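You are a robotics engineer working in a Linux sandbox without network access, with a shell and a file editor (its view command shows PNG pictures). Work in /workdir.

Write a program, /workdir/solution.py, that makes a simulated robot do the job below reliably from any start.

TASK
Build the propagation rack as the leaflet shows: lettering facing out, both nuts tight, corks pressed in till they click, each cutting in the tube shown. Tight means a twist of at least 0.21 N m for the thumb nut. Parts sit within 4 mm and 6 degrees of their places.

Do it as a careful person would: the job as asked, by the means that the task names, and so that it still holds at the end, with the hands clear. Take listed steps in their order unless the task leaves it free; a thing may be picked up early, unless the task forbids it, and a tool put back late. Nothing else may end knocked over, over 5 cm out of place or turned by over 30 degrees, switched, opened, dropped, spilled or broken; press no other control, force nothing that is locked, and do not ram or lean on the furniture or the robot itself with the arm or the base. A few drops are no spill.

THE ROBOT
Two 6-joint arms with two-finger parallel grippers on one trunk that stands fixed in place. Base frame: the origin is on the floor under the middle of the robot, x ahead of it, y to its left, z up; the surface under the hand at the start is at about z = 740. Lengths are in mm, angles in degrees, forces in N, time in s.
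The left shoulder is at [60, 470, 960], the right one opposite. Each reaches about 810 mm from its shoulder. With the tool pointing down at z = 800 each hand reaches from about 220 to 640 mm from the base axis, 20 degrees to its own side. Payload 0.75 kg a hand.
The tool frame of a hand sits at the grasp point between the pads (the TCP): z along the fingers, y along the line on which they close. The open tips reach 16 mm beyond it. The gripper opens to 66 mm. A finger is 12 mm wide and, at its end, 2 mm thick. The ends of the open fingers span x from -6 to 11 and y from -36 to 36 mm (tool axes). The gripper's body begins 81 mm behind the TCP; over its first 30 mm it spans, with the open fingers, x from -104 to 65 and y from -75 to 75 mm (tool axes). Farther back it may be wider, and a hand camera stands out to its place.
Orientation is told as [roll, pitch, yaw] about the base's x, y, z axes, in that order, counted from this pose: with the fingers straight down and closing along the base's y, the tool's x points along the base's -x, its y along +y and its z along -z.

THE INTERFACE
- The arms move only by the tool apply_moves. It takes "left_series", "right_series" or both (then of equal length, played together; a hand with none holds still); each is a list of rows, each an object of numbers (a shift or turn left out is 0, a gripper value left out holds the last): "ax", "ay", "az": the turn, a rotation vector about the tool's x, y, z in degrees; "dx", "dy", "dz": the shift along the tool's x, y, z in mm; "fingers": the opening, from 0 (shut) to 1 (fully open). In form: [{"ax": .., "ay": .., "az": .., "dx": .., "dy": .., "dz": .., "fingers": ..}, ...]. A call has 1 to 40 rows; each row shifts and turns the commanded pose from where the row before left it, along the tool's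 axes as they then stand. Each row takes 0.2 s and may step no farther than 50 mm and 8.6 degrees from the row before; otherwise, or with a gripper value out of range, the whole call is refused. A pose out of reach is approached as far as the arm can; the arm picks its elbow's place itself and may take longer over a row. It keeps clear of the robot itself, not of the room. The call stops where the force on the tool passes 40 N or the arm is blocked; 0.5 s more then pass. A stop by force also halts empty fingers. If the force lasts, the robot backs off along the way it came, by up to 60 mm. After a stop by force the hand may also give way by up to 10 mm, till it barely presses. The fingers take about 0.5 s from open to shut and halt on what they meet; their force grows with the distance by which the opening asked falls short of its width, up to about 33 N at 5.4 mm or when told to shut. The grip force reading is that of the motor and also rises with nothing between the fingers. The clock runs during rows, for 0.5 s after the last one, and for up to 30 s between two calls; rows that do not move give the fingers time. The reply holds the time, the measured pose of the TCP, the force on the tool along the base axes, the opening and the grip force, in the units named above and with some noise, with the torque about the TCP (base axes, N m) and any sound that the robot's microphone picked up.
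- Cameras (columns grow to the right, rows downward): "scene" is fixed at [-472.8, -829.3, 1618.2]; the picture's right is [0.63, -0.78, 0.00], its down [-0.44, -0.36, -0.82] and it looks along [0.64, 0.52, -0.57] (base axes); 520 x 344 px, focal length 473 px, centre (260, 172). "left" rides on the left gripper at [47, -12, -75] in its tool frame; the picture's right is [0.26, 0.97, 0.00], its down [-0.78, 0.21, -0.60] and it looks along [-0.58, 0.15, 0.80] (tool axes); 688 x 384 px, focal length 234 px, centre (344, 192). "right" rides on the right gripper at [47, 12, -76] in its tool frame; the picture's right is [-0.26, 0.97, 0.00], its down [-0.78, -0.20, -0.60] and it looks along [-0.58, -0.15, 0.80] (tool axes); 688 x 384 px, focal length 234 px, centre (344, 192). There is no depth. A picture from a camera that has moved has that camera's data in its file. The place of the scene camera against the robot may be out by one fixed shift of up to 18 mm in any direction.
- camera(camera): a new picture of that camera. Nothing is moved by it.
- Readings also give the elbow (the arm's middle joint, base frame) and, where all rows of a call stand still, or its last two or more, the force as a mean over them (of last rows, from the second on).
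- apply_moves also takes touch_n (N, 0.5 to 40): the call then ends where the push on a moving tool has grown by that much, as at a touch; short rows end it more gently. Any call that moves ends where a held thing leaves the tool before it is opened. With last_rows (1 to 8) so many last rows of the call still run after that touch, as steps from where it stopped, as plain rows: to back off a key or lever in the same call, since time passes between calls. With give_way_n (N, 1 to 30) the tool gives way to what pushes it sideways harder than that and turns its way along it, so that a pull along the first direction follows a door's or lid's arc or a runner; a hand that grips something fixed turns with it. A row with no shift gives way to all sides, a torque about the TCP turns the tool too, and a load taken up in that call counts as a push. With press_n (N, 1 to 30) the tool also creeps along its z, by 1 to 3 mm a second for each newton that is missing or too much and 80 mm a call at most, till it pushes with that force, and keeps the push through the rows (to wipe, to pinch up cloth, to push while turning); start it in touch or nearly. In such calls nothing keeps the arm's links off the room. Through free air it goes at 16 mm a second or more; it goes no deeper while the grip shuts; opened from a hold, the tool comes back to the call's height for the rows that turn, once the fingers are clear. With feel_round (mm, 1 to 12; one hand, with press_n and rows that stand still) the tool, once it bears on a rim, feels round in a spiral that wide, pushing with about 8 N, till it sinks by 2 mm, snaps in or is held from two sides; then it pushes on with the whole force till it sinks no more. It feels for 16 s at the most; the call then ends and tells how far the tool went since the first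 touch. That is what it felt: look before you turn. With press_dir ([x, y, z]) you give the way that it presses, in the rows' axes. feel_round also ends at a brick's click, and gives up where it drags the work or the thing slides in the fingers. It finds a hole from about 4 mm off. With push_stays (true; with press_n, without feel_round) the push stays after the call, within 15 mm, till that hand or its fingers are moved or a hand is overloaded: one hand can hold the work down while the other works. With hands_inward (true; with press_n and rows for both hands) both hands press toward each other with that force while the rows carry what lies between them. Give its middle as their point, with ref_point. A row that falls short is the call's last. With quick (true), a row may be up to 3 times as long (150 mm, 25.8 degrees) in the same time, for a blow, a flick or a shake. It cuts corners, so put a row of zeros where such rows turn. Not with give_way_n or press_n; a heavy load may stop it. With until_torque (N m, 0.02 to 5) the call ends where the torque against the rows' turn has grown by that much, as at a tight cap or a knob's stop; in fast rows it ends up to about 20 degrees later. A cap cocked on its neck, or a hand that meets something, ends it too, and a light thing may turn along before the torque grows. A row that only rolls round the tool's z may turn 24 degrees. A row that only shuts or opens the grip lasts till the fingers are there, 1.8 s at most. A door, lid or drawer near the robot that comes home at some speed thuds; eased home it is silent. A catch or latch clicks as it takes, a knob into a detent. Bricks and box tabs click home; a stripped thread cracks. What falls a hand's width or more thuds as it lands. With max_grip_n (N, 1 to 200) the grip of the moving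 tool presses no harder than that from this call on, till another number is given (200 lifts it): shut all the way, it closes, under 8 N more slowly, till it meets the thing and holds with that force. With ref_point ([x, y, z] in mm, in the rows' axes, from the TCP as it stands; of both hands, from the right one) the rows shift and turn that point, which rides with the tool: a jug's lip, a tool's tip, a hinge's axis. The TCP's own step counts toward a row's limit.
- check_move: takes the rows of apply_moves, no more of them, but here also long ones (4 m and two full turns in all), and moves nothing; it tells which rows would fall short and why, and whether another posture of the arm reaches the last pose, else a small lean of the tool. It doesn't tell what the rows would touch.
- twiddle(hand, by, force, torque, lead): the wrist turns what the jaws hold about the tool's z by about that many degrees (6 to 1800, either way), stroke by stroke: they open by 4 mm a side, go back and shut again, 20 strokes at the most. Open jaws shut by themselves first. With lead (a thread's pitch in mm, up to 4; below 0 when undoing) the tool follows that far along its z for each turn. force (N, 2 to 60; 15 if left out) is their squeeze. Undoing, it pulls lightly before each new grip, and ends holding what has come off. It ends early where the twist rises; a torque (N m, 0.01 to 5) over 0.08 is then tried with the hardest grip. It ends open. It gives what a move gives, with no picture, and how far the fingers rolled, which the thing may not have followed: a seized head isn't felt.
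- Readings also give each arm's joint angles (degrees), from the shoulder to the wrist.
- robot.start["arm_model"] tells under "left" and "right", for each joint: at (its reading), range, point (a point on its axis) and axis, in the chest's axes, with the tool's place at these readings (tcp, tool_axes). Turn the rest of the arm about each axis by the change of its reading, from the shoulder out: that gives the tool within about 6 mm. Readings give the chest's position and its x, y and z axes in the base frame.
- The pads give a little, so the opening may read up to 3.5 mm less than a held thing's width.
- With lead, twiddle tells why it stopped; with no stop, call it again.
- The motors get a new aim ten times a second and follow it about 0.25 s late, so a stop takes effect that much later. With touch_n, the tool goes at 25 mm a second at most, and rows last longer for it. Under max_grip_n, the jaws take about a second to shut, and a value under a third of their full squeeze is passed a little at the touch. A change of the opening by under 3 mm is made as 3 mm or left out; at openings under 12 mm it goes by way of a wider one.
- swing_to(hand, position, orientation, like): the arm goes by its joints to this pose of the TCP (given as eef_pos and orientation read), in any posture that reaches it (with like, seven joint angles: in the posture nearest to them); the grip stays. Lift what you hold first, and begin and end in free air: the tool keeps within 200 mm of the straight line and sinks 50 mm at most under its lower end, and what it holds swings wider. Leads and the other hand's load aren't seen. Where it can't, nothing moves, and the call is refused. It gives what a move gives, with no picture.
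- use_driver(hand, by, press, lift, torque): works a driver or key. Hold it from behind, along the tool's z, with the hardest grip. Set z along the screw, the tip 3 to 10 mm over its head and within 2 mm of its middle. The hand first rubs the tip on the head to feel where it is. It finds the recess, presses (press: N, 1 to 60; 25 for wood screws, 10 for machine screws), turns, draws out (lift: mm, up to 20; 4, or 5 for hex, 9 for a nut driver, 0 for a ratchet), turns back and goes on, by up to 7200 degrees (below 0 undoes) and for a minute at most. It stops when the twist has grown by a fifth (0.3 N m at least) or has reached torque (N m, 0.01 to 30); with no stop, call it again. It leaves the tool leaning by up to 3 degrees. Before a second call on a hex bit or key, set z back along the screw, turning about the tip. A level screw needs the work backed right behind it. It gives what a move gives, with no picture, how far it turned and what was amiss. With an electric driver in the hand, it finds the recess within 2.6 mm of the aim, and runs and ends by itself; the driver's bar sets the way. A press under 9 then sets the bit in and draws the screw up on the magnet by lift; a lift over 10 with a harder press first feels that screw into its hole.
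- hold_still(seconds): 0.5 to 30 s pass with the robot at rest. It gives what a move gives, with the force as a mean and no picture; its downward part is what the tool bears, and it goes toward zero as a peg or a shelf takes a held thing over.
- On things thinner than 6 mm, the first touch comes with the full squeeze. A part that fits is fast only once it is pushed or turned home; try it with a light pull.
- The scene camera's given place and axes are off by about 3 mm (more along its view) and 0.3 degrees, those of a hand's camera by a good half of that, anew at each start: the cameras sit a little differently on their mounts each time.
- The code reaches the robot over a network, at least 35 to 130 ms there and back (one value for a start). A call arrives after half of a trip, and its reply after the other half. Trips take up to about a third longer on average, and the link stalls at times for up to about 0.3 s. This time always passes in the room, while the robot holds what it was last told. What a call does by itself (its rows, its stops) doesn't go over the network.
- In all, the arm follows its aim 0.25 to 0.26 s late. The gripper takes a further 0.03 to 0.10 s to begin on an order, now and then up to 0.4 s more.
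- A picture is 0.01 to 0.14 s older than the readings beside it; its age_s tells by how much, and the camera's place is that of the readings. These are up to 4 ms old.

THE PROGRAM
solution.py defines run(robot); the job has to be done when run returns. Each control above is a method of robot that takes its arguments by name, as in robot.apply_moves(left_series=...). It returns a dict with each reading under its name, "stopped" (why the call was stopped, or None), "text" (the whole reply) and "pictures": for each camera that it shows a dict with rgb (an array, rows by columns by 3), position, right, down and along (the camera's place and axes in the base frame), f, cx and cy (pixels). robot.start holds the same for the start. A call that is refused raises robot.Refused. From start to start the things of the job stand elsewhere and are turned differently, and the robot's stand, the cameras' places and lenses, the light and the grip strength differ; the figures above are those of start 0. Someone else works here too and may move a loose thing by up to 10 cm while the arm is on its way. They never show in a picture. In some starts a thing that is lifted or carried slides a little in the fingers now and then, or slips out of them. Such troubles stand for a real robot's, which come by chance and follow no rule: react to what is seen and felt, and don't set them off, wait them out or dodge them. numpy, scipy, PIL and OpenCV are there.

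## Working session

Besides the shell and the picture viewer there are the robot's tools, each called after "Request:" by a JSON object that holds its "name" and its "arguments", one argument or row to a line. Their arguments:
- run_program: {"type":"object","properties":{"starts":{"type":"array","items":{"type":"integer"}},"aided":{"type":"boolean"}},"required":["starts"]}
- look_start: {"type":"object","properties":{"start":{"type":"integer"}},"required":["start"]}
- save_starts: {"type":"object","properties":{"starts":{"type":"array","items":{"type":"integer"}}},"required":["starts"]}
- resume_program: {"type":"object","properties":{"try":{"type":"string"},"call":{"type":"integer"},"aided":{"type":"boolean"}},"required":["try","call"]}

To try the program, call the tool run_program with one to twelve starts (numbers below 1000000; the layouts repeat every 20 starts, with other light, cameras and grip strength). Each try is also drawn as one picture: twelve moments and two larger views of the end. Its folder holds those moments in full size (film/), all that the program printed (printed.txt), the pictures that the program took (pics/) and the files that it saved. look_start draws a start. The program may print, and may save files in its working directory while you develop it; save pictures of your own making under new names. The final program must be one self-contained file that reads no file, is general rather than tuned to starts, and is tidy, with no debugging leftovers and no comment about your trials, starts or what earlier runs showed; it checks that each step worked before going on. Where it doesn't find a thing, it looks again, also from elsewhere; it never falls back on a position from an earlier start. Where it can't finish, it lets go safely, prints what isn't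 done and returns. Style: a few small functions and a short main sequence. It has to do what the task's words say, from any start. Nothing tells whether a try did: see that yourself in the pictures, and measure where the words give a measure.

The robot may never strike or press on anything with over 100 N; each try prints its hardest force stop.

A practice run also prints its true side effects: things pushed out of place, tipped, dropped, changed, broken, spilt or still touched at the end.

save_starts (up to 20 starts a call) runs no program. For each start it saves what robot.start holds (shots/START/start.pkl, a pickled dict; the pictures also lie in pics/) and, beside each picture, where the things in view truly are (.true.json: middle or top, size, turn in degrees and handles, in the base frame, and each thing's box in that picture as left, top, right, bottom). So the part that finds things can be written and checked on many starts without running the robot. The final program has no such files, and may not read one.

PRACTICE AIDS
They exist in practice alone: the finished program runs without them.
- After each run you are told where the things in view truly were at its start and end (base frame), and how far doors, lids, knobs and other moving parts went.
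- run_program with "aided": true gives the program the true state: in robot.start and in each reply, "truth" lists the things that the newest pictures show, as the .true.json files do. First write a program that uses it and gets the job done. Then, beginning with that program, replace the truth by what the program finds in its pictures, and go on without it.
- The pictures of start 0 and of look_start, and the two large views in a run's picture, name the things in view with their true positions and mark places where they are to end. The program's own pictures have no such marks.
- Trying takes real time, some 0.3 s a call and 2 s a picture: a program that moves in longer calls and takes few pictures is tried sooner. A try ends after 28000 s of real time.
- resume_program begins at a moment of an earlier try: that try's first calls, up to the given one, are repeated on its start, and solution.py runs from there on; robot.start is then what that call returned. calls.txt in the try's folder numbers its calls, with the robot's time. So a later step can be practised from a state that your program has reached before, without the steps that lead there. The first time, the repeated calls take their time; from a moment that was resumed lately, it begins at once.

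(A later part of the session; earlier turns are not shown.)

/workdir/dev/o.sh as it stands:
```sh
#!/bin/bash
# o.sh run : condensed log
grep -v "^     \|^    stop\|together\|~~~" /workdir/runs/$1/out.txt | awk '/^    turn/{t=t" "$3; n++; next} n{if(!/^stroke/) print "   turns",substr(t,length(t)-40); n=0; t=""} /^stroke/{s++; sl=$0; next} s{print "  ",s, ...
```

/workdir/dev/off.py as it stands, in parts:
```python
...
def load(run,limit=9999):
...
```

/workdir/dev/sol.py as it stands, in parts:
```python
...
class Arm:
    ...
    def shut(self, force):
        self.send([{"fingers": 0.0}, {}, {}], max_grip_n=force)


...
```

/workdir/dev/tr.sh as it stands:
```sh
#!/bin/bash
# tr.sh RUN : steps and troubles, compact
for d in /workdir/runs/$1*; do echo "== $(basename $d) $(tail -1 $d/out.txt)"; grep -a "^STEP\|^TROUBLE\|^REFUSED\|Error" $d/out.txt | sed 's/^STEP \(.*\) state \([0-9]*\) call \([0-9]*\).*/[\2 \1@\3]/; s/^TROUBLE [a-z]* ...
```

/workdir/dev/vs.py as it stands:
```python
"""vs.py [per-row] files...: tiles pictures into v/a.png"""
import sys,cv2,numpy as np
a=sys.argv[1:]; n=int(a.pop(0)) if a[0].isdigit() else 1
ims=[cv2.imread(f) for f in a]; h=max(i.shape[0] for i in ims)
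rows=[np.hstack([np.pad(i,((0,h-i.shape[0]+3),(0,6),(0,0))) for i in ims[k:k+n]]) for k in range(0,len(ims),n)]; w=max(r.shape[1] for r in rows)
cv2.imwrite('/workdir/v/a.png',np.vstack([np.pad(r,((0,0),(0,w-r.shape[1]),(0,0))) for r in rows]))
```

Request:
{"name": "run_program", "arguments": {
  "starts": [34,54]
}}

```text
start 34: the program ran to its end; ended at 3528 s after 1924 calls; force stops 3, the hardest at 40 N; side effects: none; picture: runs/038_start34/film.png
truly, at the start (base frame, mm): rack base middle [502.0, 33.0, 753.0], turned -86.0 degrees; rack rail middle [353.0, 22.0, 746.0], turned -101.0 degrees; name plate middle [385.0, 355.0, 770.0], turned -90.0 degrees; rack upright middle [545.0, 405.0, 798.0], turned -90.0 degrees; rack upright middle [545.0, 305.0, 798.0], turned -90.0 degrees; rooting tube middle [411.0, -231.0, 804.0], turned -88.0 degrees; green cutting middle [705.0, -386.0, 759.0], turned -171.0 degrees; rooting tube middle [413.0, -287.0, 804.0], turned -88.0 degrees; pink cutting middle [531.0, -227.0, 845.0], turned -88.0 degrees; rooting tube middle [414.0, -343.0, 804.0], turned -88.0 degrees; white cutting middle [535.0, -395.0, 845.0], turned -88.0 degrees; rooting tube middle [416.0, -399.0, 804.0], turned -88.0 degrees; purple cutting middle [532.0, -283.0, 845.0], turned -88.0 degrees; thumb nut middle [488.0, 400.0, 757.0], turned -90.0 degrees; thumb nut middle [488.0, 310.0, 757.0], turned -90.0 degrees; bored cork middle [435.0, 436.0, 760.0], turned -90.0 degrees
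truly, at the end (base frame, mm): rack base middle [502.0, 33.0, 753.0], turned -86.0 degrees; rack rail middle [514.0, 33.0, 833.0], turned -85.0 degrees; name plate middle [466.0, 31.0, 772.0], turned -86.0 degrees; rack upright middle [503.0, 178.0, 800.0], turned -87.0 degrees; rack upright middle [525.0, -111.0, 800.0], turned -87.0 degrees; rooting tube middle [508.0, 123.0, 806.0], turned -3.0 degrees; green cutting middle [770.0, -391.0, 759.0], turned 168.0 degrees; rooting tube middle [513.0, 63.0, 806.0], turned 22.0 degrees; pink cutting middle [549.0, 68.0, 851.0], turned -83.0 degrees; rooting tube middle [518.0, 3.0, 806.0], turned 20.0 degrees; white cutting middle [555.0, 5.0, 851.0], turned -87.0 degrees; rooting tube middle [522.0, -56.0, 806.0], turned 49.0 degrees; purple cutting middle [559.0, -54.0, 851.0], turned -86.0 degrees; thumb nut middle [503.0, 178.0, 847.0], turned 155.0 degrees; thumb nut middle [525.0, -111.0, 847.0], turned -175.0 degrees; bored cork middle [508.0, 123.0, 862.0], turned 2.0 degrees
Stopped, as the green cutting is not where it was. Not done: green cutting.
The hands are not clear: the right arm cannot reach there.

start 54: the program ran to its end; ended at 3418 s after 1877 calls; force stops 0; side effects: none; picture: runs/038_start54/film.png
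truly, at the start (base frame, mm): rack base middle [502.0, 33.0, 753.0], turned -86.0 degrees; rack rail middle [353.0, 22.0, 746.0], turned -101.0 degrees; name plate middle [385.0, 355.0, 770.0], turned -90.0 degrees; rack upright middle [545.0, 405.0, 798.0], turned -90.0 degrees; rack upright middle [545.0, 305.0, 798.0], turned -90.0 degrees; rooting tube middle [411.0, -231.0, 804.0], turned -89.0 degrees; green cutting middle [704.0, -386.0, 759.0], turned -171.0 degrees; rooting tube middle [413.0, -287.0, 804.0], turned -89.0 degrees; pink cutting middle [531.0, -228.0, 845.0], turned -89.0 degrees; rooting tube middle [414.0, -343.0, 804.0], turned -89.0 degrees; white cutting middle [535.0, -396.0, 845.0], turned -89.0 degrees; rooting tube middle [416.0, -399.0, 804.0], turned -89.0 degrees; purple cutting middle [532.0, -284.0, 845.0], turned -89.0 degrees; thumb nut middle [488.0, 400.0, 757.0], turned -90.0 degrees; thumb nut middle [488.0, 310.0, 757.0], turned -90.0 degrees; bored cork middle [435.0, 436.0, 760.0], turned -90.0 degrees
truly, at the end (base frame, mm): rack base middle [502.0, 33.0, 753.0], turned -86.0 degrees; rack rail middle [515.0, 32.0, 833.0], turned -86.0 degrees; name plate middle [467.0, 30.0, 772.0], turned -86.0 degrees; rack upright middle [503.0, 178.0, 800.0], turned -86.0 degrees; rack upright middle [525.0, -111.0, 800.0], turned -88.0 degrees; rooting tube middle [509.0, 123.0, 806.0], turned -11.0 degrees; green cutting middle [545.0, 118.0, 851.0], turned -97.0 degrees; rooting tube middle [513.0, 63.0, 806.0], turned 16.0 degrees; pink cutting middle [551.0, 67.0, 852.0], turned -85.0 degrees; rooting tube middle [518.0, 3.0, 806.0], turned 16.0 degrees; white cutting middle [555.0, 4.0, 851.0], turned -89.0 degrees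; rooting tube middle [522.0, -56.0, 806.0], turned 65.0 degrees; purple cutting middle [560.0, -55.0, 853.0], turned -88.0 degrees; thumb nut middle [503.0, 178.0, 847.0], turned 133.0 degrees; thumb nut middle [525.0, -111.0, 847.0], turned -171.0 degrees; bored cork middle [510.0, 123.0, 862.0], turned 4.0 degrees
```

```bash
cd /workdir; dev/tr.sh 038; dev/o.sh 038_start34 200 | awk '/STEP green/{f=1} f' | head -120; ls runs/038_start34/snap | tail -40
```

```text
== 038_start34 cpu 156.2 calls 1924
 [1 plate@89] [2 upright@133] [3 upright@205] [4 rail@250] [5 nut@301] [6 nut@501] !nut lost [7 tube@890] [8 tube@952] [9 tube@1014] [10 tube@1073] [11 cork@1138] [12 cork@1204] [13 cork@1278] [14 cork@1346] [15 pink@1420] [16 white@1479] [17 purple@1541] [18 green@1602] !green lost x12
== 038_start54 cpu 139.1 calls 1877
 [1 plate@89] [2 upright@134] [3 upright@217] [4 rail@262] [5 nut@312] [6 nut@530] [7 tube@906] [8 tube@967] [9 tube@1028] [10 tube@1092] [11 cork@1164] [12 cork@1230] [13 cork@1299] [14 cork@1369] [15 pink@1434] [16 white@1498] [17 purple@1573] !purple does not go in [18 green@1668] !green lost x5
STEP green cutting state 18 call 1602 t 2850
  plan green cutting inf 11.03
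take green cutting right lean 40.6 width 6.4
    settled 51.15 [ 0.81 -0.44 -0.    0.03 -0.23 -0.08]
  shut [ 3.81  1.47  1.08 -0.44  0.74 -0.27] 8.5
TROUBLE green cutting the green cutting is not where it was
fit green cutting [ 724.44 -385.82  745.57] 89.27 0.03 257.39 [0.03]
fit green cutting [ 707.12 -409.48  744.54] 89.57 0.09 263.99 [0.09]
fit green cutting [ 494.9  -230.32  842.86] 3.31 0.0 0.0 [0.]
fit green cutting [ 496.13 -286.31  842.74] 3.31 0.0 0.0 [0.]
fit green cutting [ 497.37 -342.3   842.62] 3.31 0.0 0.0 [0.]
fit green cutting [ 498.61 -398.28  842.51] 3.31 0.0 0.0 [0.]
fit green cutting [ 734.38 -393.48  742.  ] 89.53 0.75 248.43 [0.74]
fit green cutting [ 733.55 -386.6   744.98] 89.58 0.85 245.45 [0.85]
leaves [[0.92]]
  plan green cutting inf 10.53
take green cutting right lean 39.72 width 6.4
    settled 49.78 [-0.21 -0.31  0.    0.06  0.01  0.28]
  shut [ 5.5   1.1   0.15 -0.36  1.15  0.25] 0.0
TROUBLE green cutting the green cutting is not where it was
fit green cutting [ 734.2  -388.64  744.66] 89.79 0.85 256.57 [0.85]
fit green cutting [ 734.2  -388.64  744.68] 89.77 0.85 255.95 [0.86]
leaves [[0.91]]
  plan green cutting inf 10.8
take green cutting right lean 39.83 width 6.4
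    settled 49.33 [ 0.13 -1.76  0.    0.3   0.26 -0.28]
  shut [ 5.61 -0.04  0.41 -0.17  1.27 -0.02] 0.0
TROUBLE green cutting the green cutting is not where it was
fit green cutting [ 740.58 -390.2   745.09] 89.58 0.81 241.45 [0.81]
fit green cutting [ 745.98 -391.33  744.77] 89.77 0.81 268.23 [0.81]
leaves [[0.68]]
  plan green cutting inf 11.31
take green cutting right lean 39.44 width 6.4
    settled 50.77 [1.75 0.12 0.   0.05 0.1  0.08]
  shut [-5.75  2.02 -1.25 -0.07 -1.03 -0.16] 0.0
TROUBLE green cutting the green cutting is not where it was
fit green cutting [ 742.93 -390.21  744.93] 89.68 0.82 277.64 [0.82]
fit green cutting [ 742.91 -390.14  744.88] 89.72 0.82 278.01 [0.82]
leaves [[0.72]]
  plan green cutting inf 11.05
take green cutting right lean 49.6 width 6.4
    settled 50.3 [ 0.26  0.82  0.   -0.12  0.07  0.17]
  shut [-4.9   0.63 -0.15 -0.1  -0.83 -0.09] 5.5
TROUBLE green cutting the green cutting is not where it was
fit green cutting [ 734.94 -388.55  745.91] 89.26 0.04 283.8 [0.04]
fit green cutting [ 761.64 -361.56  744.06] 90.18 0.13 272.06 [0.11]
fit green cutting [ 494.9  -230.32  842.86] 3.31 0.0 0.0 [0.]
fit green cutting [ 496.13 -286.31  842.74] 3.31 0.0 0.0 [0.]
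fit green cutting [ 497.37 -342.28  842.62] 3.31 0.01 3.0 [0.]
fit green cutting [ 498.48 -398.31  842.66] 3.25 0.05 13.5 [0.02]
fit green cutting [ 734.13 -444.86  742.16] 90.12 0.74 207.1 [0.73]
fit green cutting [ 740.97 -390.12  744.8 ] 89.79 0.82 275.59 [0.82]
leaves [[0.81]]
  plan green cutting inf 11.32
take green cutting right lean 39.47 width 6.4
    settled 52.58 [-1.77  0.65 -0.   -0.03 -0.09  0.13]
  shut [ 6.13  0.9  -1.41  0.14  1.04 -0.04] 0.0
TROUBLE green cutting the green cutting is not where it was
fit green cutting [ 736.91 -391.14  745.03] 89.63 0.85 291.46 [0.85]
fit green cutting [ 736.88 -391.23  744.99] 89.61 0.85 291.22 [0.84]
leaves [[0.72]]
  plan green cutting inf 10.58
take green cutting right lean 25.63 width 6.4
    settled 60.75 [-1.8  -0.19  0.   -0.04  0.12  0.14]
  shut [-0.84  2.17 -1.1  -0.63 -0.24 -0.02] 0.0
TROUBLE green cutting the green cutting is not where it was
fit green cutting [ 740.49 -392.46  744.8 ] 89.73 0.82 289.91 [0.82]
fit green cutting [ 740.52 -392.39  744.79] 89.8 0.82 287.65 [0.82]
leaves [[0.67]]
  plan green cutting inf 11.01
take green cutting right lean 49.18 width 6.4
    settled 51.91 [-0.29 -0.33 -0.    0.02 -0.16  0.05]
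  shut [-6.6  -1.48 -1.    0.23 -1.25  0.08] 0.0
TROUBLE green cutting the green cutting is not where it was
fit green cutting [ 739.18 -392.64  744.97] 89.68 0.79 275.07 [0.79]
fit green cutting [ 739.17 -392.63  744.94] 89.7 0.79 275.1 [0.79]
leaves [[0.65]]
  plan green cutting inf 10.87
take green cutting right lean 38.89 width 6.4
    settled 50.11 [ 2.15  1.    0.   -0.11  0.08  0.01]
  shut [-7.03  0.3  -1.87 -0.28 -1.05  0.07] 0.0
TROUBLE green cutting the green cutting is not where it was
fit green cutting [ 737.25 -391.67  745.68] 89.21 0.82 264.96 [0.81]
fit green cutting [ 737.51 -390.78  744.55] 89.6 0.8 274.5 [0.8]
leaves [[0.81]]
  plan green cutting inf 10.51
take green cutting right lean 40.26 width 6.4
    settled 58.29 [-1.02 -2.41 -0.    0.34 -0.05 -0.18]
  shut [ 5.95 -2.08 -0.04 -0.03  1.06 -0.16] 0.0
TROUBLE green cutting the green cutting is not where it was
fit green cutting [ 736.72 -390.52  744.44] 89.7 0.8 287.49 [0.81]
fit green cutting [ 736.65 -390.62  744.52] 89.7 0.81 287.41 [0.81]
leaves [[0.66]]
  plan green cutting inf 10.46
take green cutting right lean 40.76 width 6.4
    settled 48.22 [-2.83 -0.21 -0.    0.42 -0.24  0.33]
  shut [ 4.98 -0.18 -0.56  0.15  1.09  0.13] 6.8
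TROUBLE green cutting the green cutting is not where it was
  plan green cutting inf 4.19
TROUBLE green cutting the green cutting is not where it was
Traceback (most recent call last):
  File "solution.py", line 2030, in run
    build(world, seat)
  File "solution.py", line 2009, in build
    raise trouble
  File "solution.py", line 2000, in build
    install(world, seat)
  File "solution.py", line 1789, in install
    fetch(world, part, seat.goal(), height)
  File "solution.py", line 1678, in fetch
    take(world, thing, second)
  File "solution.py", line 1597, in take
    confirm(world, thing, shots)
  File "solution.py", line 1575, in confirm
    raise Lost(thing)
<run_path>.Lost: the green cutting is not where it was

Traceback (most recent call last):
  File "solution.py", line 2036, in run
    clear_hands(world)
047_up_cork.png
048_seated_cork.png
049_take_cork.png
050_up_cork.png
051_seated_cork.png
052_take_pink_cutting.png
053_up_pink_cutting.png
054_in_pink_cutting.png
055_seated_pink_cutting.png
056_take_white_cutting.png
057_up_white_cutting.png
058_in_white_cutting.png
059_seated_white_cutting.png
060_take_purple_cutting.png
061_up_purple_cutting.png
062_in_purple_cutting.png
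063_seated_purple_cutting.png
064_take_green_cutting.png
065_closer_green_cutting.png
066_take_green_cutting.png
067_closer_green_cutting.png
068_take_green_cutting.png
069_closer_green_cutting.png
070_take_green_cutting.png
071_closer_green_cutting.png
072_take_green_cutting.png
073_closer_green_cutting.png
074_take_green_cutting.png
075_closer_green_cutting.png
076_take_green_cutting.png
077_closer_green_cutting.png
078_take_green_cutting.png
079_closer_green_cutting.png
080_take_green_cutting.png
081_closer_green_cutting.png
082_take_green_cutting.png
083_closer_green_cutting.png
084_take_green_cutting.png
085_lost_green_cutting.png
086_lost_green_cutting.png
```

```bash
cd /workdir; awk '/STEP green/{f=1} f' runs/038_start34/out.txt | grep -a "^take\|stop \|shut\|settled" | head -50 | cut -c1-120; echo; awk '/STEP green/{f=1} f' runs/038_start54/out.txt | grep -a "^take\|shut\|TROUB\|plan" | cut -c1-120; cd runs/038_start34/snap; python3 /workdir/dev/vs.py 2 064* 066* 084* 085*
```

```text
take green cutting right lean 40.6 width 6.4
    settled 51.15 [ 0.81 -0.44 -0.    0.03 -0.23 -0.08]
    stop 32 [-1.57 -1.72 -1.08] -0.06
    stop 20 [-0.23 -0.19 -0.42] 0.26
    stop 10 [-1.14  0.18  0.65] 0.34
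    stop 4 [-0.16 -0.83  0.38] 0.14
    stop 0 [ 0.25 -0.85 -0.3 ] -0.01
  shut [ 3.81  1.47  1.08 -0.44  0.74 -0.27] 8.5
take green cutting right lean 39.72 width 6.4
    settled 49.78 [-0.21 -0.31  0.    0.06  0.01  0.28]
    stop 32 [-0.83 -1.65 -1.22] 0.11
    stop 20 [ 0.16 -0.51 -1.14] 0.04
    stop 10 [-1.83  1.22 -0.24] -0.08
    stop 4 [-0.13 -1.12 -0.47] -0.15
    stop 0 [ 0.38  0.08 -0.91] -0.06
  shut [ 5.5   1.1   0.15 -0.36  1.15  0.25] 0.0
take green cutting right lean 39.83 width 6.4
    settled 49.33 [ 0.13 -1.76  0.    0.3   0.26 -0.28]
    stop 32 [-1.02 -1.45 -1.7 ] 0.23
    stop 20 [-0.44 -0.72 -0.92] 0.02
    stop 10 [-0.56 -0.46 -0.37] -0.05
    stop 4 [-0.11  0.65  0.  ] -0.04
    stop 0 [ 0.02 -0.02  0.26] -0.04
  shut [ 5.61 -0.04  0.41 -0.17  1.27 -0.02] 0.0
take green cutting right lean 39.44 width 6.4
    settled 50.77 [1.75 0.12 0.   0.05 0.1  0.08]
    stop 32 [-1.45 -1.11 -1.76] 0.23
    stop 20 [ 0.2  -1.09 -1.44] -0.08
    stop 10 [ 0.4  -0.09 -0.26] -0.15
    stop 4 [-0.28  0.18 -0.73] 0.23
    stop 0 [-1.6  -0.14  0.25] 0.23
  shut [-5.75  2.02 -1.25 -0.07 -1.03 -0.16] 0.0
take green cutting right lean 49.6 width 6.4
    settled 50.3 [ 0.26  0.82  0.   -0.12  0.07  0.17]
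    stop 32 [-1.29 -1.33 -1.41] 0.3
    stop 20 [-0.44 -0.28 -0.79] 0.04
    stop 10 [ 0.72 -1.33  0.03] -0.09
    stop 4 [-0.06  0.04 -0.11] -0.03
    stop 0 [-0.95  0.49 -0.04] -0.03
  shut [-4.9   0.63 -0.15 -0.1  -0.83 -0.09] 5.5
take green cutting right lean 39.47 width 6.4
    settled 52.58 [-1.77  0.65 -0.   -0.03 -0.09  0.13]
    stop 32 [-0.55 -0.6  -1.29] 0.28
    stop 20 [-0.17 -1.41 -1.36] 0.21
    stop 10 [-1.07 -0.64 -0.26] -0.03
    stop 4 [-0.03 -0.82 -0.17] -0.02
    stop 0 [ 0.23 -0.1  -0.5 ] -0.18
  shut [ 6.13  0.9  -1.41  0.14  1.04 -0.04] 0.0
take green cutting right lean 25.63 width 6.4
    settled 60.75 [-1.8  -0.19  0.   -0.04  0.12  0.14]

  plan green cutting inf 10.34
take green cutting right lean 40.07 width 6.4
  shut [-6.4  -0.2  -0.18  0.32 -1.03 -0.21] 0.0
TROUBLE green cutting the green cutting is not where it was
  plan green cutting inf 10.98
take green cutting right lean 48.43 width 6.4
  shut [-3.81 -0.33  0.27  0.   -0.93  0.05] 10.6
TROUBLE green cutting the green cutting is not where it was
  plan green cutting inf 11.14
take green cutting right lean 48.96 width 6.4
  shut [-6.55 -1.04 -1.86  0.16 -0.94 -0.15] 0.0
TROUBLE green cutting the green cutting is not where it was
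  plan green cutting inf 10.74
take green cutting right lean 26.76 width 6.4
  shut [ 0.25  1.83  0.15 -0.82 -0.5   0.08] 0.0
TROUBLE green cutting the green cutting is not where it was
  plan green cutting inf 5.49
take green cutting right lean 39.26 width 6.4
  shut [-0.63  1.2   0.12 -0.41  0.06  0.18] 5.1
TROUBLE green cutting the green cutting is not where it was
  plan green cutting inf 3.23
take green cutting left lean 51.67 width 6.4
  shut [-0.53  0.08  0.87 -0.    0.06  0.36] 5.3
  plan green cutting 0.17 inf
```

View /workdir/v/a.png

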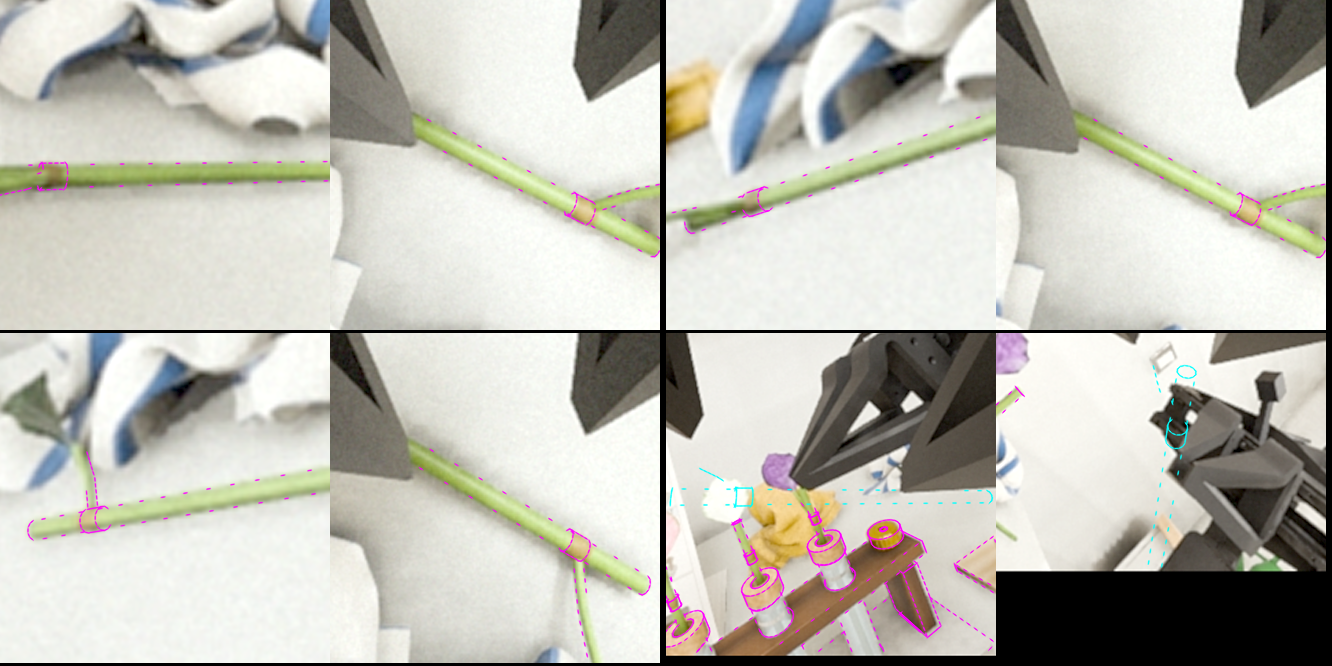

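```bash
cd /workdir; python3 - <<'E'
import pickle,numpy as np
L=pickle.load(open('runs/038_start34/rec.pkl','rb'))
for i,(n,k,r) in list(enumerate(L))[-42:]:
    if isinstance(r,dict) and 'right_eef_pos' in r and n!='camera':
        rows=k.get('right_series') or k.get('left_series') or []
        print(i,n,'R' if 'right_series' in k else 'L' if 'left_series' in k else k.get('hand',''),[x.get('fingers') for x in rows if 'fingers' in x],k.get('max_grip_n',''),r['time'],r['right_eef_pos'],r['right_gripper_width'],r['right_gripper_force'],r['stopped'],r.get('heard',''))
E
```

```text
1884 apply_moves R []  3438.9 [602.7, -275.4, 847.8] 65.9 0.1 None 
1885 hold_still  []  3439.9 [602.8, -275.3, 847.9] 65.9 0.1 None 
1887 apply_moves R []  3445.3 [658.1, -507.7, 890.9] 65.9 0.0 None 
1888 hold_still  []  3446.3 [658.3, -507.8, 891.3] 65.9 0.2 None 
1890 apply_moves R []  3450.2 [620.4, -472.2, 837.7] 65.9 0.0 None 
1891 hold_still  []  3451.3 [620.3, -472.2, 837.8] 65.9 0.1 None 
1893 apply_moves R []  3455.5 [605.5, -494.4, 836.2] 65.9 0.0 None 
1894 hold_still  []  3456.7 [605.4, -494.4, 836.3] 65.9 0.1 None 
1896 apply_moves R [0.5969696969696969]  3459.6 [603.8, -493.8, 836.3] 38.9 0.0 None 
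1897 apply_moves R []  3466.4 [702.4, -402.8, 796.4] 38.9 0.0 None 
1898 hold_still  []  3467.4 [702.5, -402.7, 796.5] 38.9 0.1 None 
1900 swing_to right []  3468.4 [701.7, -402.9, 792.9] 38.9 0.0 None 
1901 apply_moves R []  3471.0 [711.5, -397.7, 781.1] 38.9 0.0 None 
1902 apply_moves R []  3473.2 [719.0, -393.0, 772.4] 38.9 0.1 None 
1903 apply_moves R []  3475.2 [724.6, -389.1, 765.5] 38.9 0.1 None 
1904 apply_moves R []  3476.9 [728.3, -386.5, 760.3] 38.9 0.0 None 
1905 apply_moves R []  3478.5 [731.0, -386.0, 758.4] 38.9 0.1 None 
1906 apply_moves R [0.0] 8 3481.3 [733.5, -383.7, 762.1] 6.8 0.0 stopped in row 1 (right hand): the force on the tool passed its limit at 40 N (the readings are from after the stop); the commanded pose is now the measured one 
1907 apply_moves R []  3484.3 [736.8, -385.1, 826.2] 6.8 0.1 None 
1908 apply_moves R []  3494.3 [408.8, -49.6, 969.8] 6.8 0.1 None 
1909 apply_moves L []  3499.8 [408.2, -49.6, 968.7] 6.8 0.0 None 
1910 hold_still  []  3500.8 [408.1, -49.6, 968.5] 6.8 0.0 None 
1912 apply_moves L [np.float64(0.3090909090909091)]  3503.1 [407.9, -49.6, 968.0] 6.8 0.1 None 
1913 apply_moves L []  3510.6 [407.1, -49.5, 967.3] 6.8 0.1 None 
1914 hold_still  []  3511.6 [407.0, -49.5, 967.2] 6.8 0.1 None 
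1916 apply_moves R []  3516.2 [450.8, -33.7, 972.4] 6.8 0.1 None 
1917 apply_moves L [1.0]  3517.5 [451.0, -33.7, 972.5] 6.8 0.1 None 
1918 apply_moves L []  3519.6 [451.3, -33.8, 972.5] 6.8 0.0 None 
1919 hold_still  []  3520.7 [451.4, -34.0, 972.4] 6.8 0.1 None 
1921 apply_moves L [np.float64(0.3090909090909091)]  3523.1 [451.7, -34.2, 972.4] 6.8 0.0 None 
1922 apply_moves L []  3527.3 [452.1, -34.4, 972.1] 6.8 0.0 None 
1923 hold_still  []  3528.4 [452.2, -34.4, 972.0] 6.8 0.0 None 
```

```bash
cd /workdir; awk '/STEP purple/{f=1} f' runs/038_start54/out.txt | grep -av "^    stop\|^fit\|^     " | cut -c1-150 | awk 'NR<45 || /plan green cutting inf 5.49/{g=1} NR>=45&&!/plan green cutting inf 5.49/&&!h{g=0} /inf 5.49/{h=1} g' ; ls runs/038_start54/snap | tail -25
```

```text
STEP purple cutting state 17 call 1573 t 2832
  plan purple cutting 1.79 inf
  together 
take purple cutting right lean 27.78 width 6.4
    settled 49.36 [ 0.84  0.35  0.   -0.14  0.09 -0.33]
  shut [-1.51  1.15  0.    0.03 -0.52 -0.55] 5.5
  together 
  slid? [ 0.61 -0.85  0.01 -0.12 -0.17  0.09] 0.66
    settled 134.76 [-0.21 -0.5   0.11  0.04  0.43  0.03]
  worked 117.16 14
TROUBLE purple cutting the purple cutting does not go in
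  plan purple cutting 0.24 inf
  together 
  slid? [ 0.36 -0.14  0.15  0.1  -0.   -0.09] 0.72
    settled 135.29 [-0.21 -1.95  0.14  0.04  0.3   0.12]
  worked 102.09 0
  together 
  slid? [-0.05 -0.   -0.07  0.29  0.13 -0.2 ] 0.71
  entered [ -0.01  -0.59 102.33  -0.35   0.56   0.06] 0.35
  worked 0.59 2
  together 
  on rack purple cutting [ 0.17 -4.22 -0.45 -2.89 -0.03 -1.92]
STEP green cutting state 18 call 1668 t 2989
  plan green cutting inf 10.34
  together 
take green cutting right lean 40.07 width 6.4
    settled 47.75 [ 0.66  1.96  0.   -0.1   0.14  0.06]
  shut [-6.4  -0.2  -0.18  0.32 -1.03 -0.21] 0.0
TROUBLE green cutting the green cutting is not where it was
leaves [[0.73]]
  plan green cutting inf 10.98
  together 
take green cutting right lean 48.43 width 6.4
    settled 50.21 [ 2.8   0.07  0.   -0.05  0.2   0.29]
  shut [-3.81 -0.33  0.27  0.   -0.93  0.05] 10.6
TROUBLE green cutting the green cutting is not where it was
leaves [[0.84]]
  plan green cutting inf 11.14
  together 
take green cutting right lean 48.96 width 6.4
    settled 50.14 [ 0.32 -1.36  0.    0.16  0.08  0.32]
  shut [-6.55 -1.04 -1.86  0.16 -0.94 -0.15] 0.0
TROUBLE green cutting the green cutting is not where it was
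leaves [[0.79]]
  plan green cutting inf 5.49
  together 
take green cutting right lean 39.26 width 6.4
    settled 46.78 [ 0.83 -2.03  0.    0.33  0.22 -0.11]
  shut [-0.63  1.2   0.12 -0.41  0.06  0.18] 5.1
  together 
  together 
TROUBLE green cutting the green cutting is not where it was
  plan green cutting inf 3.23
  together 
take green cutting left lean 51.67 width 6.4
    settled 47.67 [-0.4  -0.39 -0.   -0.13  0.25  0.03]
  shut [-0.53  0.08  0.87 -0.    0.06  0.36] 5.3
  plan green cutting 0.17 inf
  together 
  slid? [ 0.66  0.17 -0.06  0.07 -0.15 -0.08] 0.68
    settled 138.33 [-0.53 -1.14  0.3   0.34  0.2   0.21]
  worked 104.02 0
  together 
  slid? [ 0.07 -0.07 -0.04 -0.03 -0.03  0.02] 0.58
  entered [ -0.93  -0.3  103.75   0.18   0.37   0.07] 0.22
  worked -0.59 2
  together 
  on rack green cutting [ -3.27 -10.17   0.9   -5.94   1.57  -5.27]
cpu 139.1 calls 1877
053_seated_pink_cutting.png
054_take_white_cutting.png
055_up_white_cutting.png
056_in_white_cutting.png
057_seated_white_cutting.png
058_take_purple_cutting.png
059_up_purple_cutting.png
060_stuck_purple_cutting.png
061_up_purple_cutting.png
062_in_purple_cutting.png
063_seated_purple_cutting.png
064_take_green_cutting.png
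065_closer_green_cutting.png
066_take_green_cutting.png
067_closer_green_cutting.png
068_take_green_cutting.png
069_closer_green_cutting.png
070_take_green_cutting.png
071_closer_green_cutting.png
072_take_green_cutting.png
073_lost_green_cutting.png
074_take_green_cutting.png
075_up_green_cutting.png
076_in_green_cutting.png
077_seated_green_cutting.png
```

```bash
cd /workdir/runs/038_start54/snap; python3 /workdir/dev/vs.py 1 059* 060* 073*; cd ..; awk '/STEP purple/{f=1} f' out.txt | head -48 | cut -c1-130
```

```text
STEP purple cutting state 17 call 1573 t 2832
  plan purple cutting 1.79 inf
  together 
     purple cutting [ 0.28  2.2  -1.12  0.09  0.54 -1.9 ] [0.49]
take purple cutting right lean 27.78 width 6.4
    settled 49.36 [ 0.84  0.35  0.   -0.14  0.09 -0.33]
    stop 32 [ 0.62 -0.95  0.26] 0.25
    stop 20 [-1.61  0.05 -1.31] 0.27
    stop 10 [-0.67 -0.07 -0.88] 0.26
    stop 4 [-0.13 -0.86  0.01] -0.01
    stop 0 [-0.64 -0.41  0.25] -0.09
  shut [-1.51  1.15  0.    0.03 -0.52 -0.55] 5.5
  together 
     base [-1.19 -0.76 -1.2   0.1   0.15  0.11]
     rail [ 0.17  0.23  0.56  0.21 -0.33  0.02]
     cork [-0.13  0.46 -0.69 -0.31 -0.18  0.  ]
     purple cutting [-0.7  -0.73  0.07  0.2  -0.17 -0.12]
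     shot [-1.07 -0.48 -0.49  0.01  0.08  0.01]
     shot [-0.16 -0.52 -0.49  0.06  0.1  -0.02] [-0.18  0.38  0.31  0.35]
  slid? [ 0.61 -0.85  0.01 -0.12 -0.17  0.09] 0.66
    settled 134.76 [-0.21 -0.5   0.11  0.04  0.43  0.03]
    stop 137.0 [-0.41 -1.1  -2.14] 0.04
    stop 131.0 [ 1.11  0.2  -1.15] 0.14
    stop 126.0 [-3.05 -0.44 -0.74] -0.12
    stop 123.0 [0.69 0.42 2.35] -0.07
    stop 120.5 [ 0.37  0.22 -0.85] 0.03
    stop 115.65 [1.78 1.12 2.5 ] 0.02
    stop 114.15 [1.79 1.12 4.  ] 0.02
    stop 113.65 [1.09 0.82 4.3 ] 0.02
    stop 113.15 [-1.36 -0.94  4.51] -0.38
    stop 112.65 [-1.11 -0.47  5.4 ] -0.23
    stop 112.15 [0.68 0.65 5.8 ] 0.42
    stop 111.65 [0.35 1.69 6.01] -0.69
    stop 111.15 [-0.16  1.4   6.61] -0.79
    stop 110.65 [ 0.82 -1.28  7.82] -1.13
    stop 110.15 [ 0.84 -1.14  7.83] -1.83
    stop 109.65 [0.78 0.27 8.21] 0.82
    stop 109.15 [1.17 1.27 8.41] -0.39
    stop 108.65 [0.67 3.42 8.93] -3.2
    stop 108.15 [ 1.22 -0.31  9.01] 0.42
    stop 107.65 [-0.92 -1.27  9.51] -0.58
  worked 117.16 14
TROUBLE purple cutting the purple cutting does not go in
  plan purple cutting 0.24 inf
  together 
     base [-0.22 -0.08 -0.13  0.02  0.   -0.16]
     rail [0.1  0.21 0.08 0.2  0.05 0.01]
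     cork [ 0.06  0.25 -0.14 -0.08  0.    0.  ]
```

View /workdir/v/a.png

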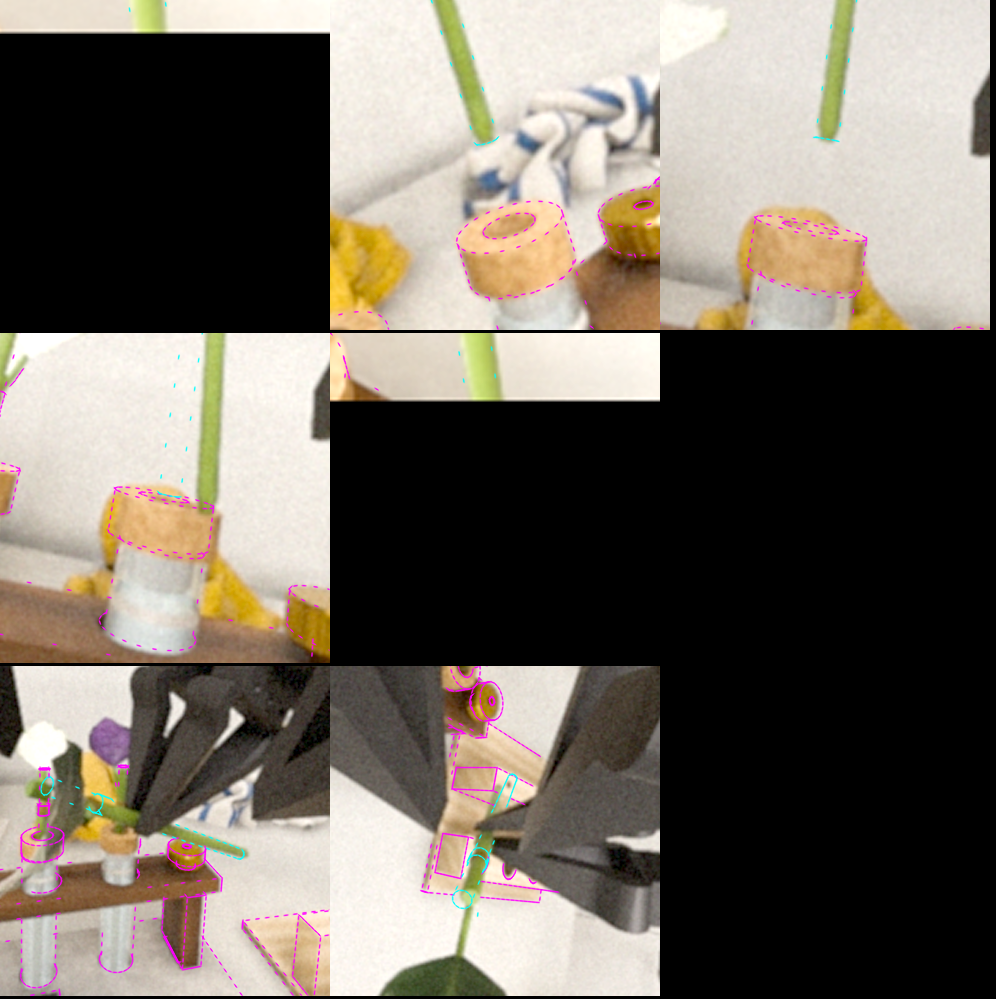

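```bash
cd /workdir; python3 - <<'E'
import pickle,numpy as np,glob,collections
S=collections.defaultdict(list)
for f in glob.glob('runs/03[68]*/rec.pkl'):
    L=pickle.load(open(f,'rb')); lim={'left':None,'right':None}; shut={'left':False,'right':False}
    for n,k,r in L:
        if not isinstance(r,dict): continue
        for s in lim:
            rows=k.get(s+'_series',[])
            fs=[x['fingers'] for x in rows if 'fingers' in x]
            if fs: shut[s]=fs[-1]==0; lim[s]=k.get('max_grip_n',lim[s]); first=True
            else: first=False
            if shut[s] and s+'_gripper_width' in r:
                w=r[s+'_gripper_width']; S[lim[s],first,'empty' if w<1.2 else 'held'].append((r[s+'_gripper_force'],w,f))
for k,v in sorted(S.items()):
    a=np.array([x[0] for x in v]); print(k,len(a),np.percentile(a,[0,.1,1,50,100]).round(1), [(x[0],x[1],x[2][5:18]) for x in sorted(v)[:2]])
E
```

```text
(8, False, 'empty') 50 [ 0.   1.1 10.9 23.8 24.3] [(0.0, 0.0, '038_start34/r'), (22.3, 0.0, '038_start34/r')]
(8, False, 'held') 1966 [ 0.   0.   4.8  7.  10.7] [(0.0, 6.8, '038_start34/r'), (0.0, 6.8, '038_start34/r')]
(8, True, 'empty') 12 [ 0.   0.   0.  15.5 26. ] [(0.0, 0.0, '038_start34/r'), (0.0, 0.2, '036_start213/')]
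(8, True, 'held') 68 [0.  0.3 3.3 7.3 9.9] [(0.0, 6.8, '038_start34/r'), (4.9, 6.2, '036_start211/')]
(20, False, 'held') 2464 [16.3 16.4 16.9 18.7 20.3] [(16.3, 27.8, '036_start208/'), (16.4, 23.4, '036_start215/')]
(20, True, 'held') 99 [17.  17.  17.2 18.8 20. ] [(17.0, 23.4, '036_start215/'), (17.2, 23.1, '036_start205/')]
(200, False, 'empty') 3 [24.1 24.1 24.1 25.6 25.9] [(24.1, 0.0, '036_start219/'), (25.6, 0.0, '036_start217/')]
(200, False, 'held') 4540 [30.4 30.7 31.3 32.9 34. ] [(30.4, 42.9, '036_start214/'), (30.5, 28.4, '036_start219/')]
(200, True, 'held') 448 [31.  31.  31.5 33.  34.3] [(31.0, 3.9, '036_start214/'), (31.0, 15.0, '036_start214/')]
```

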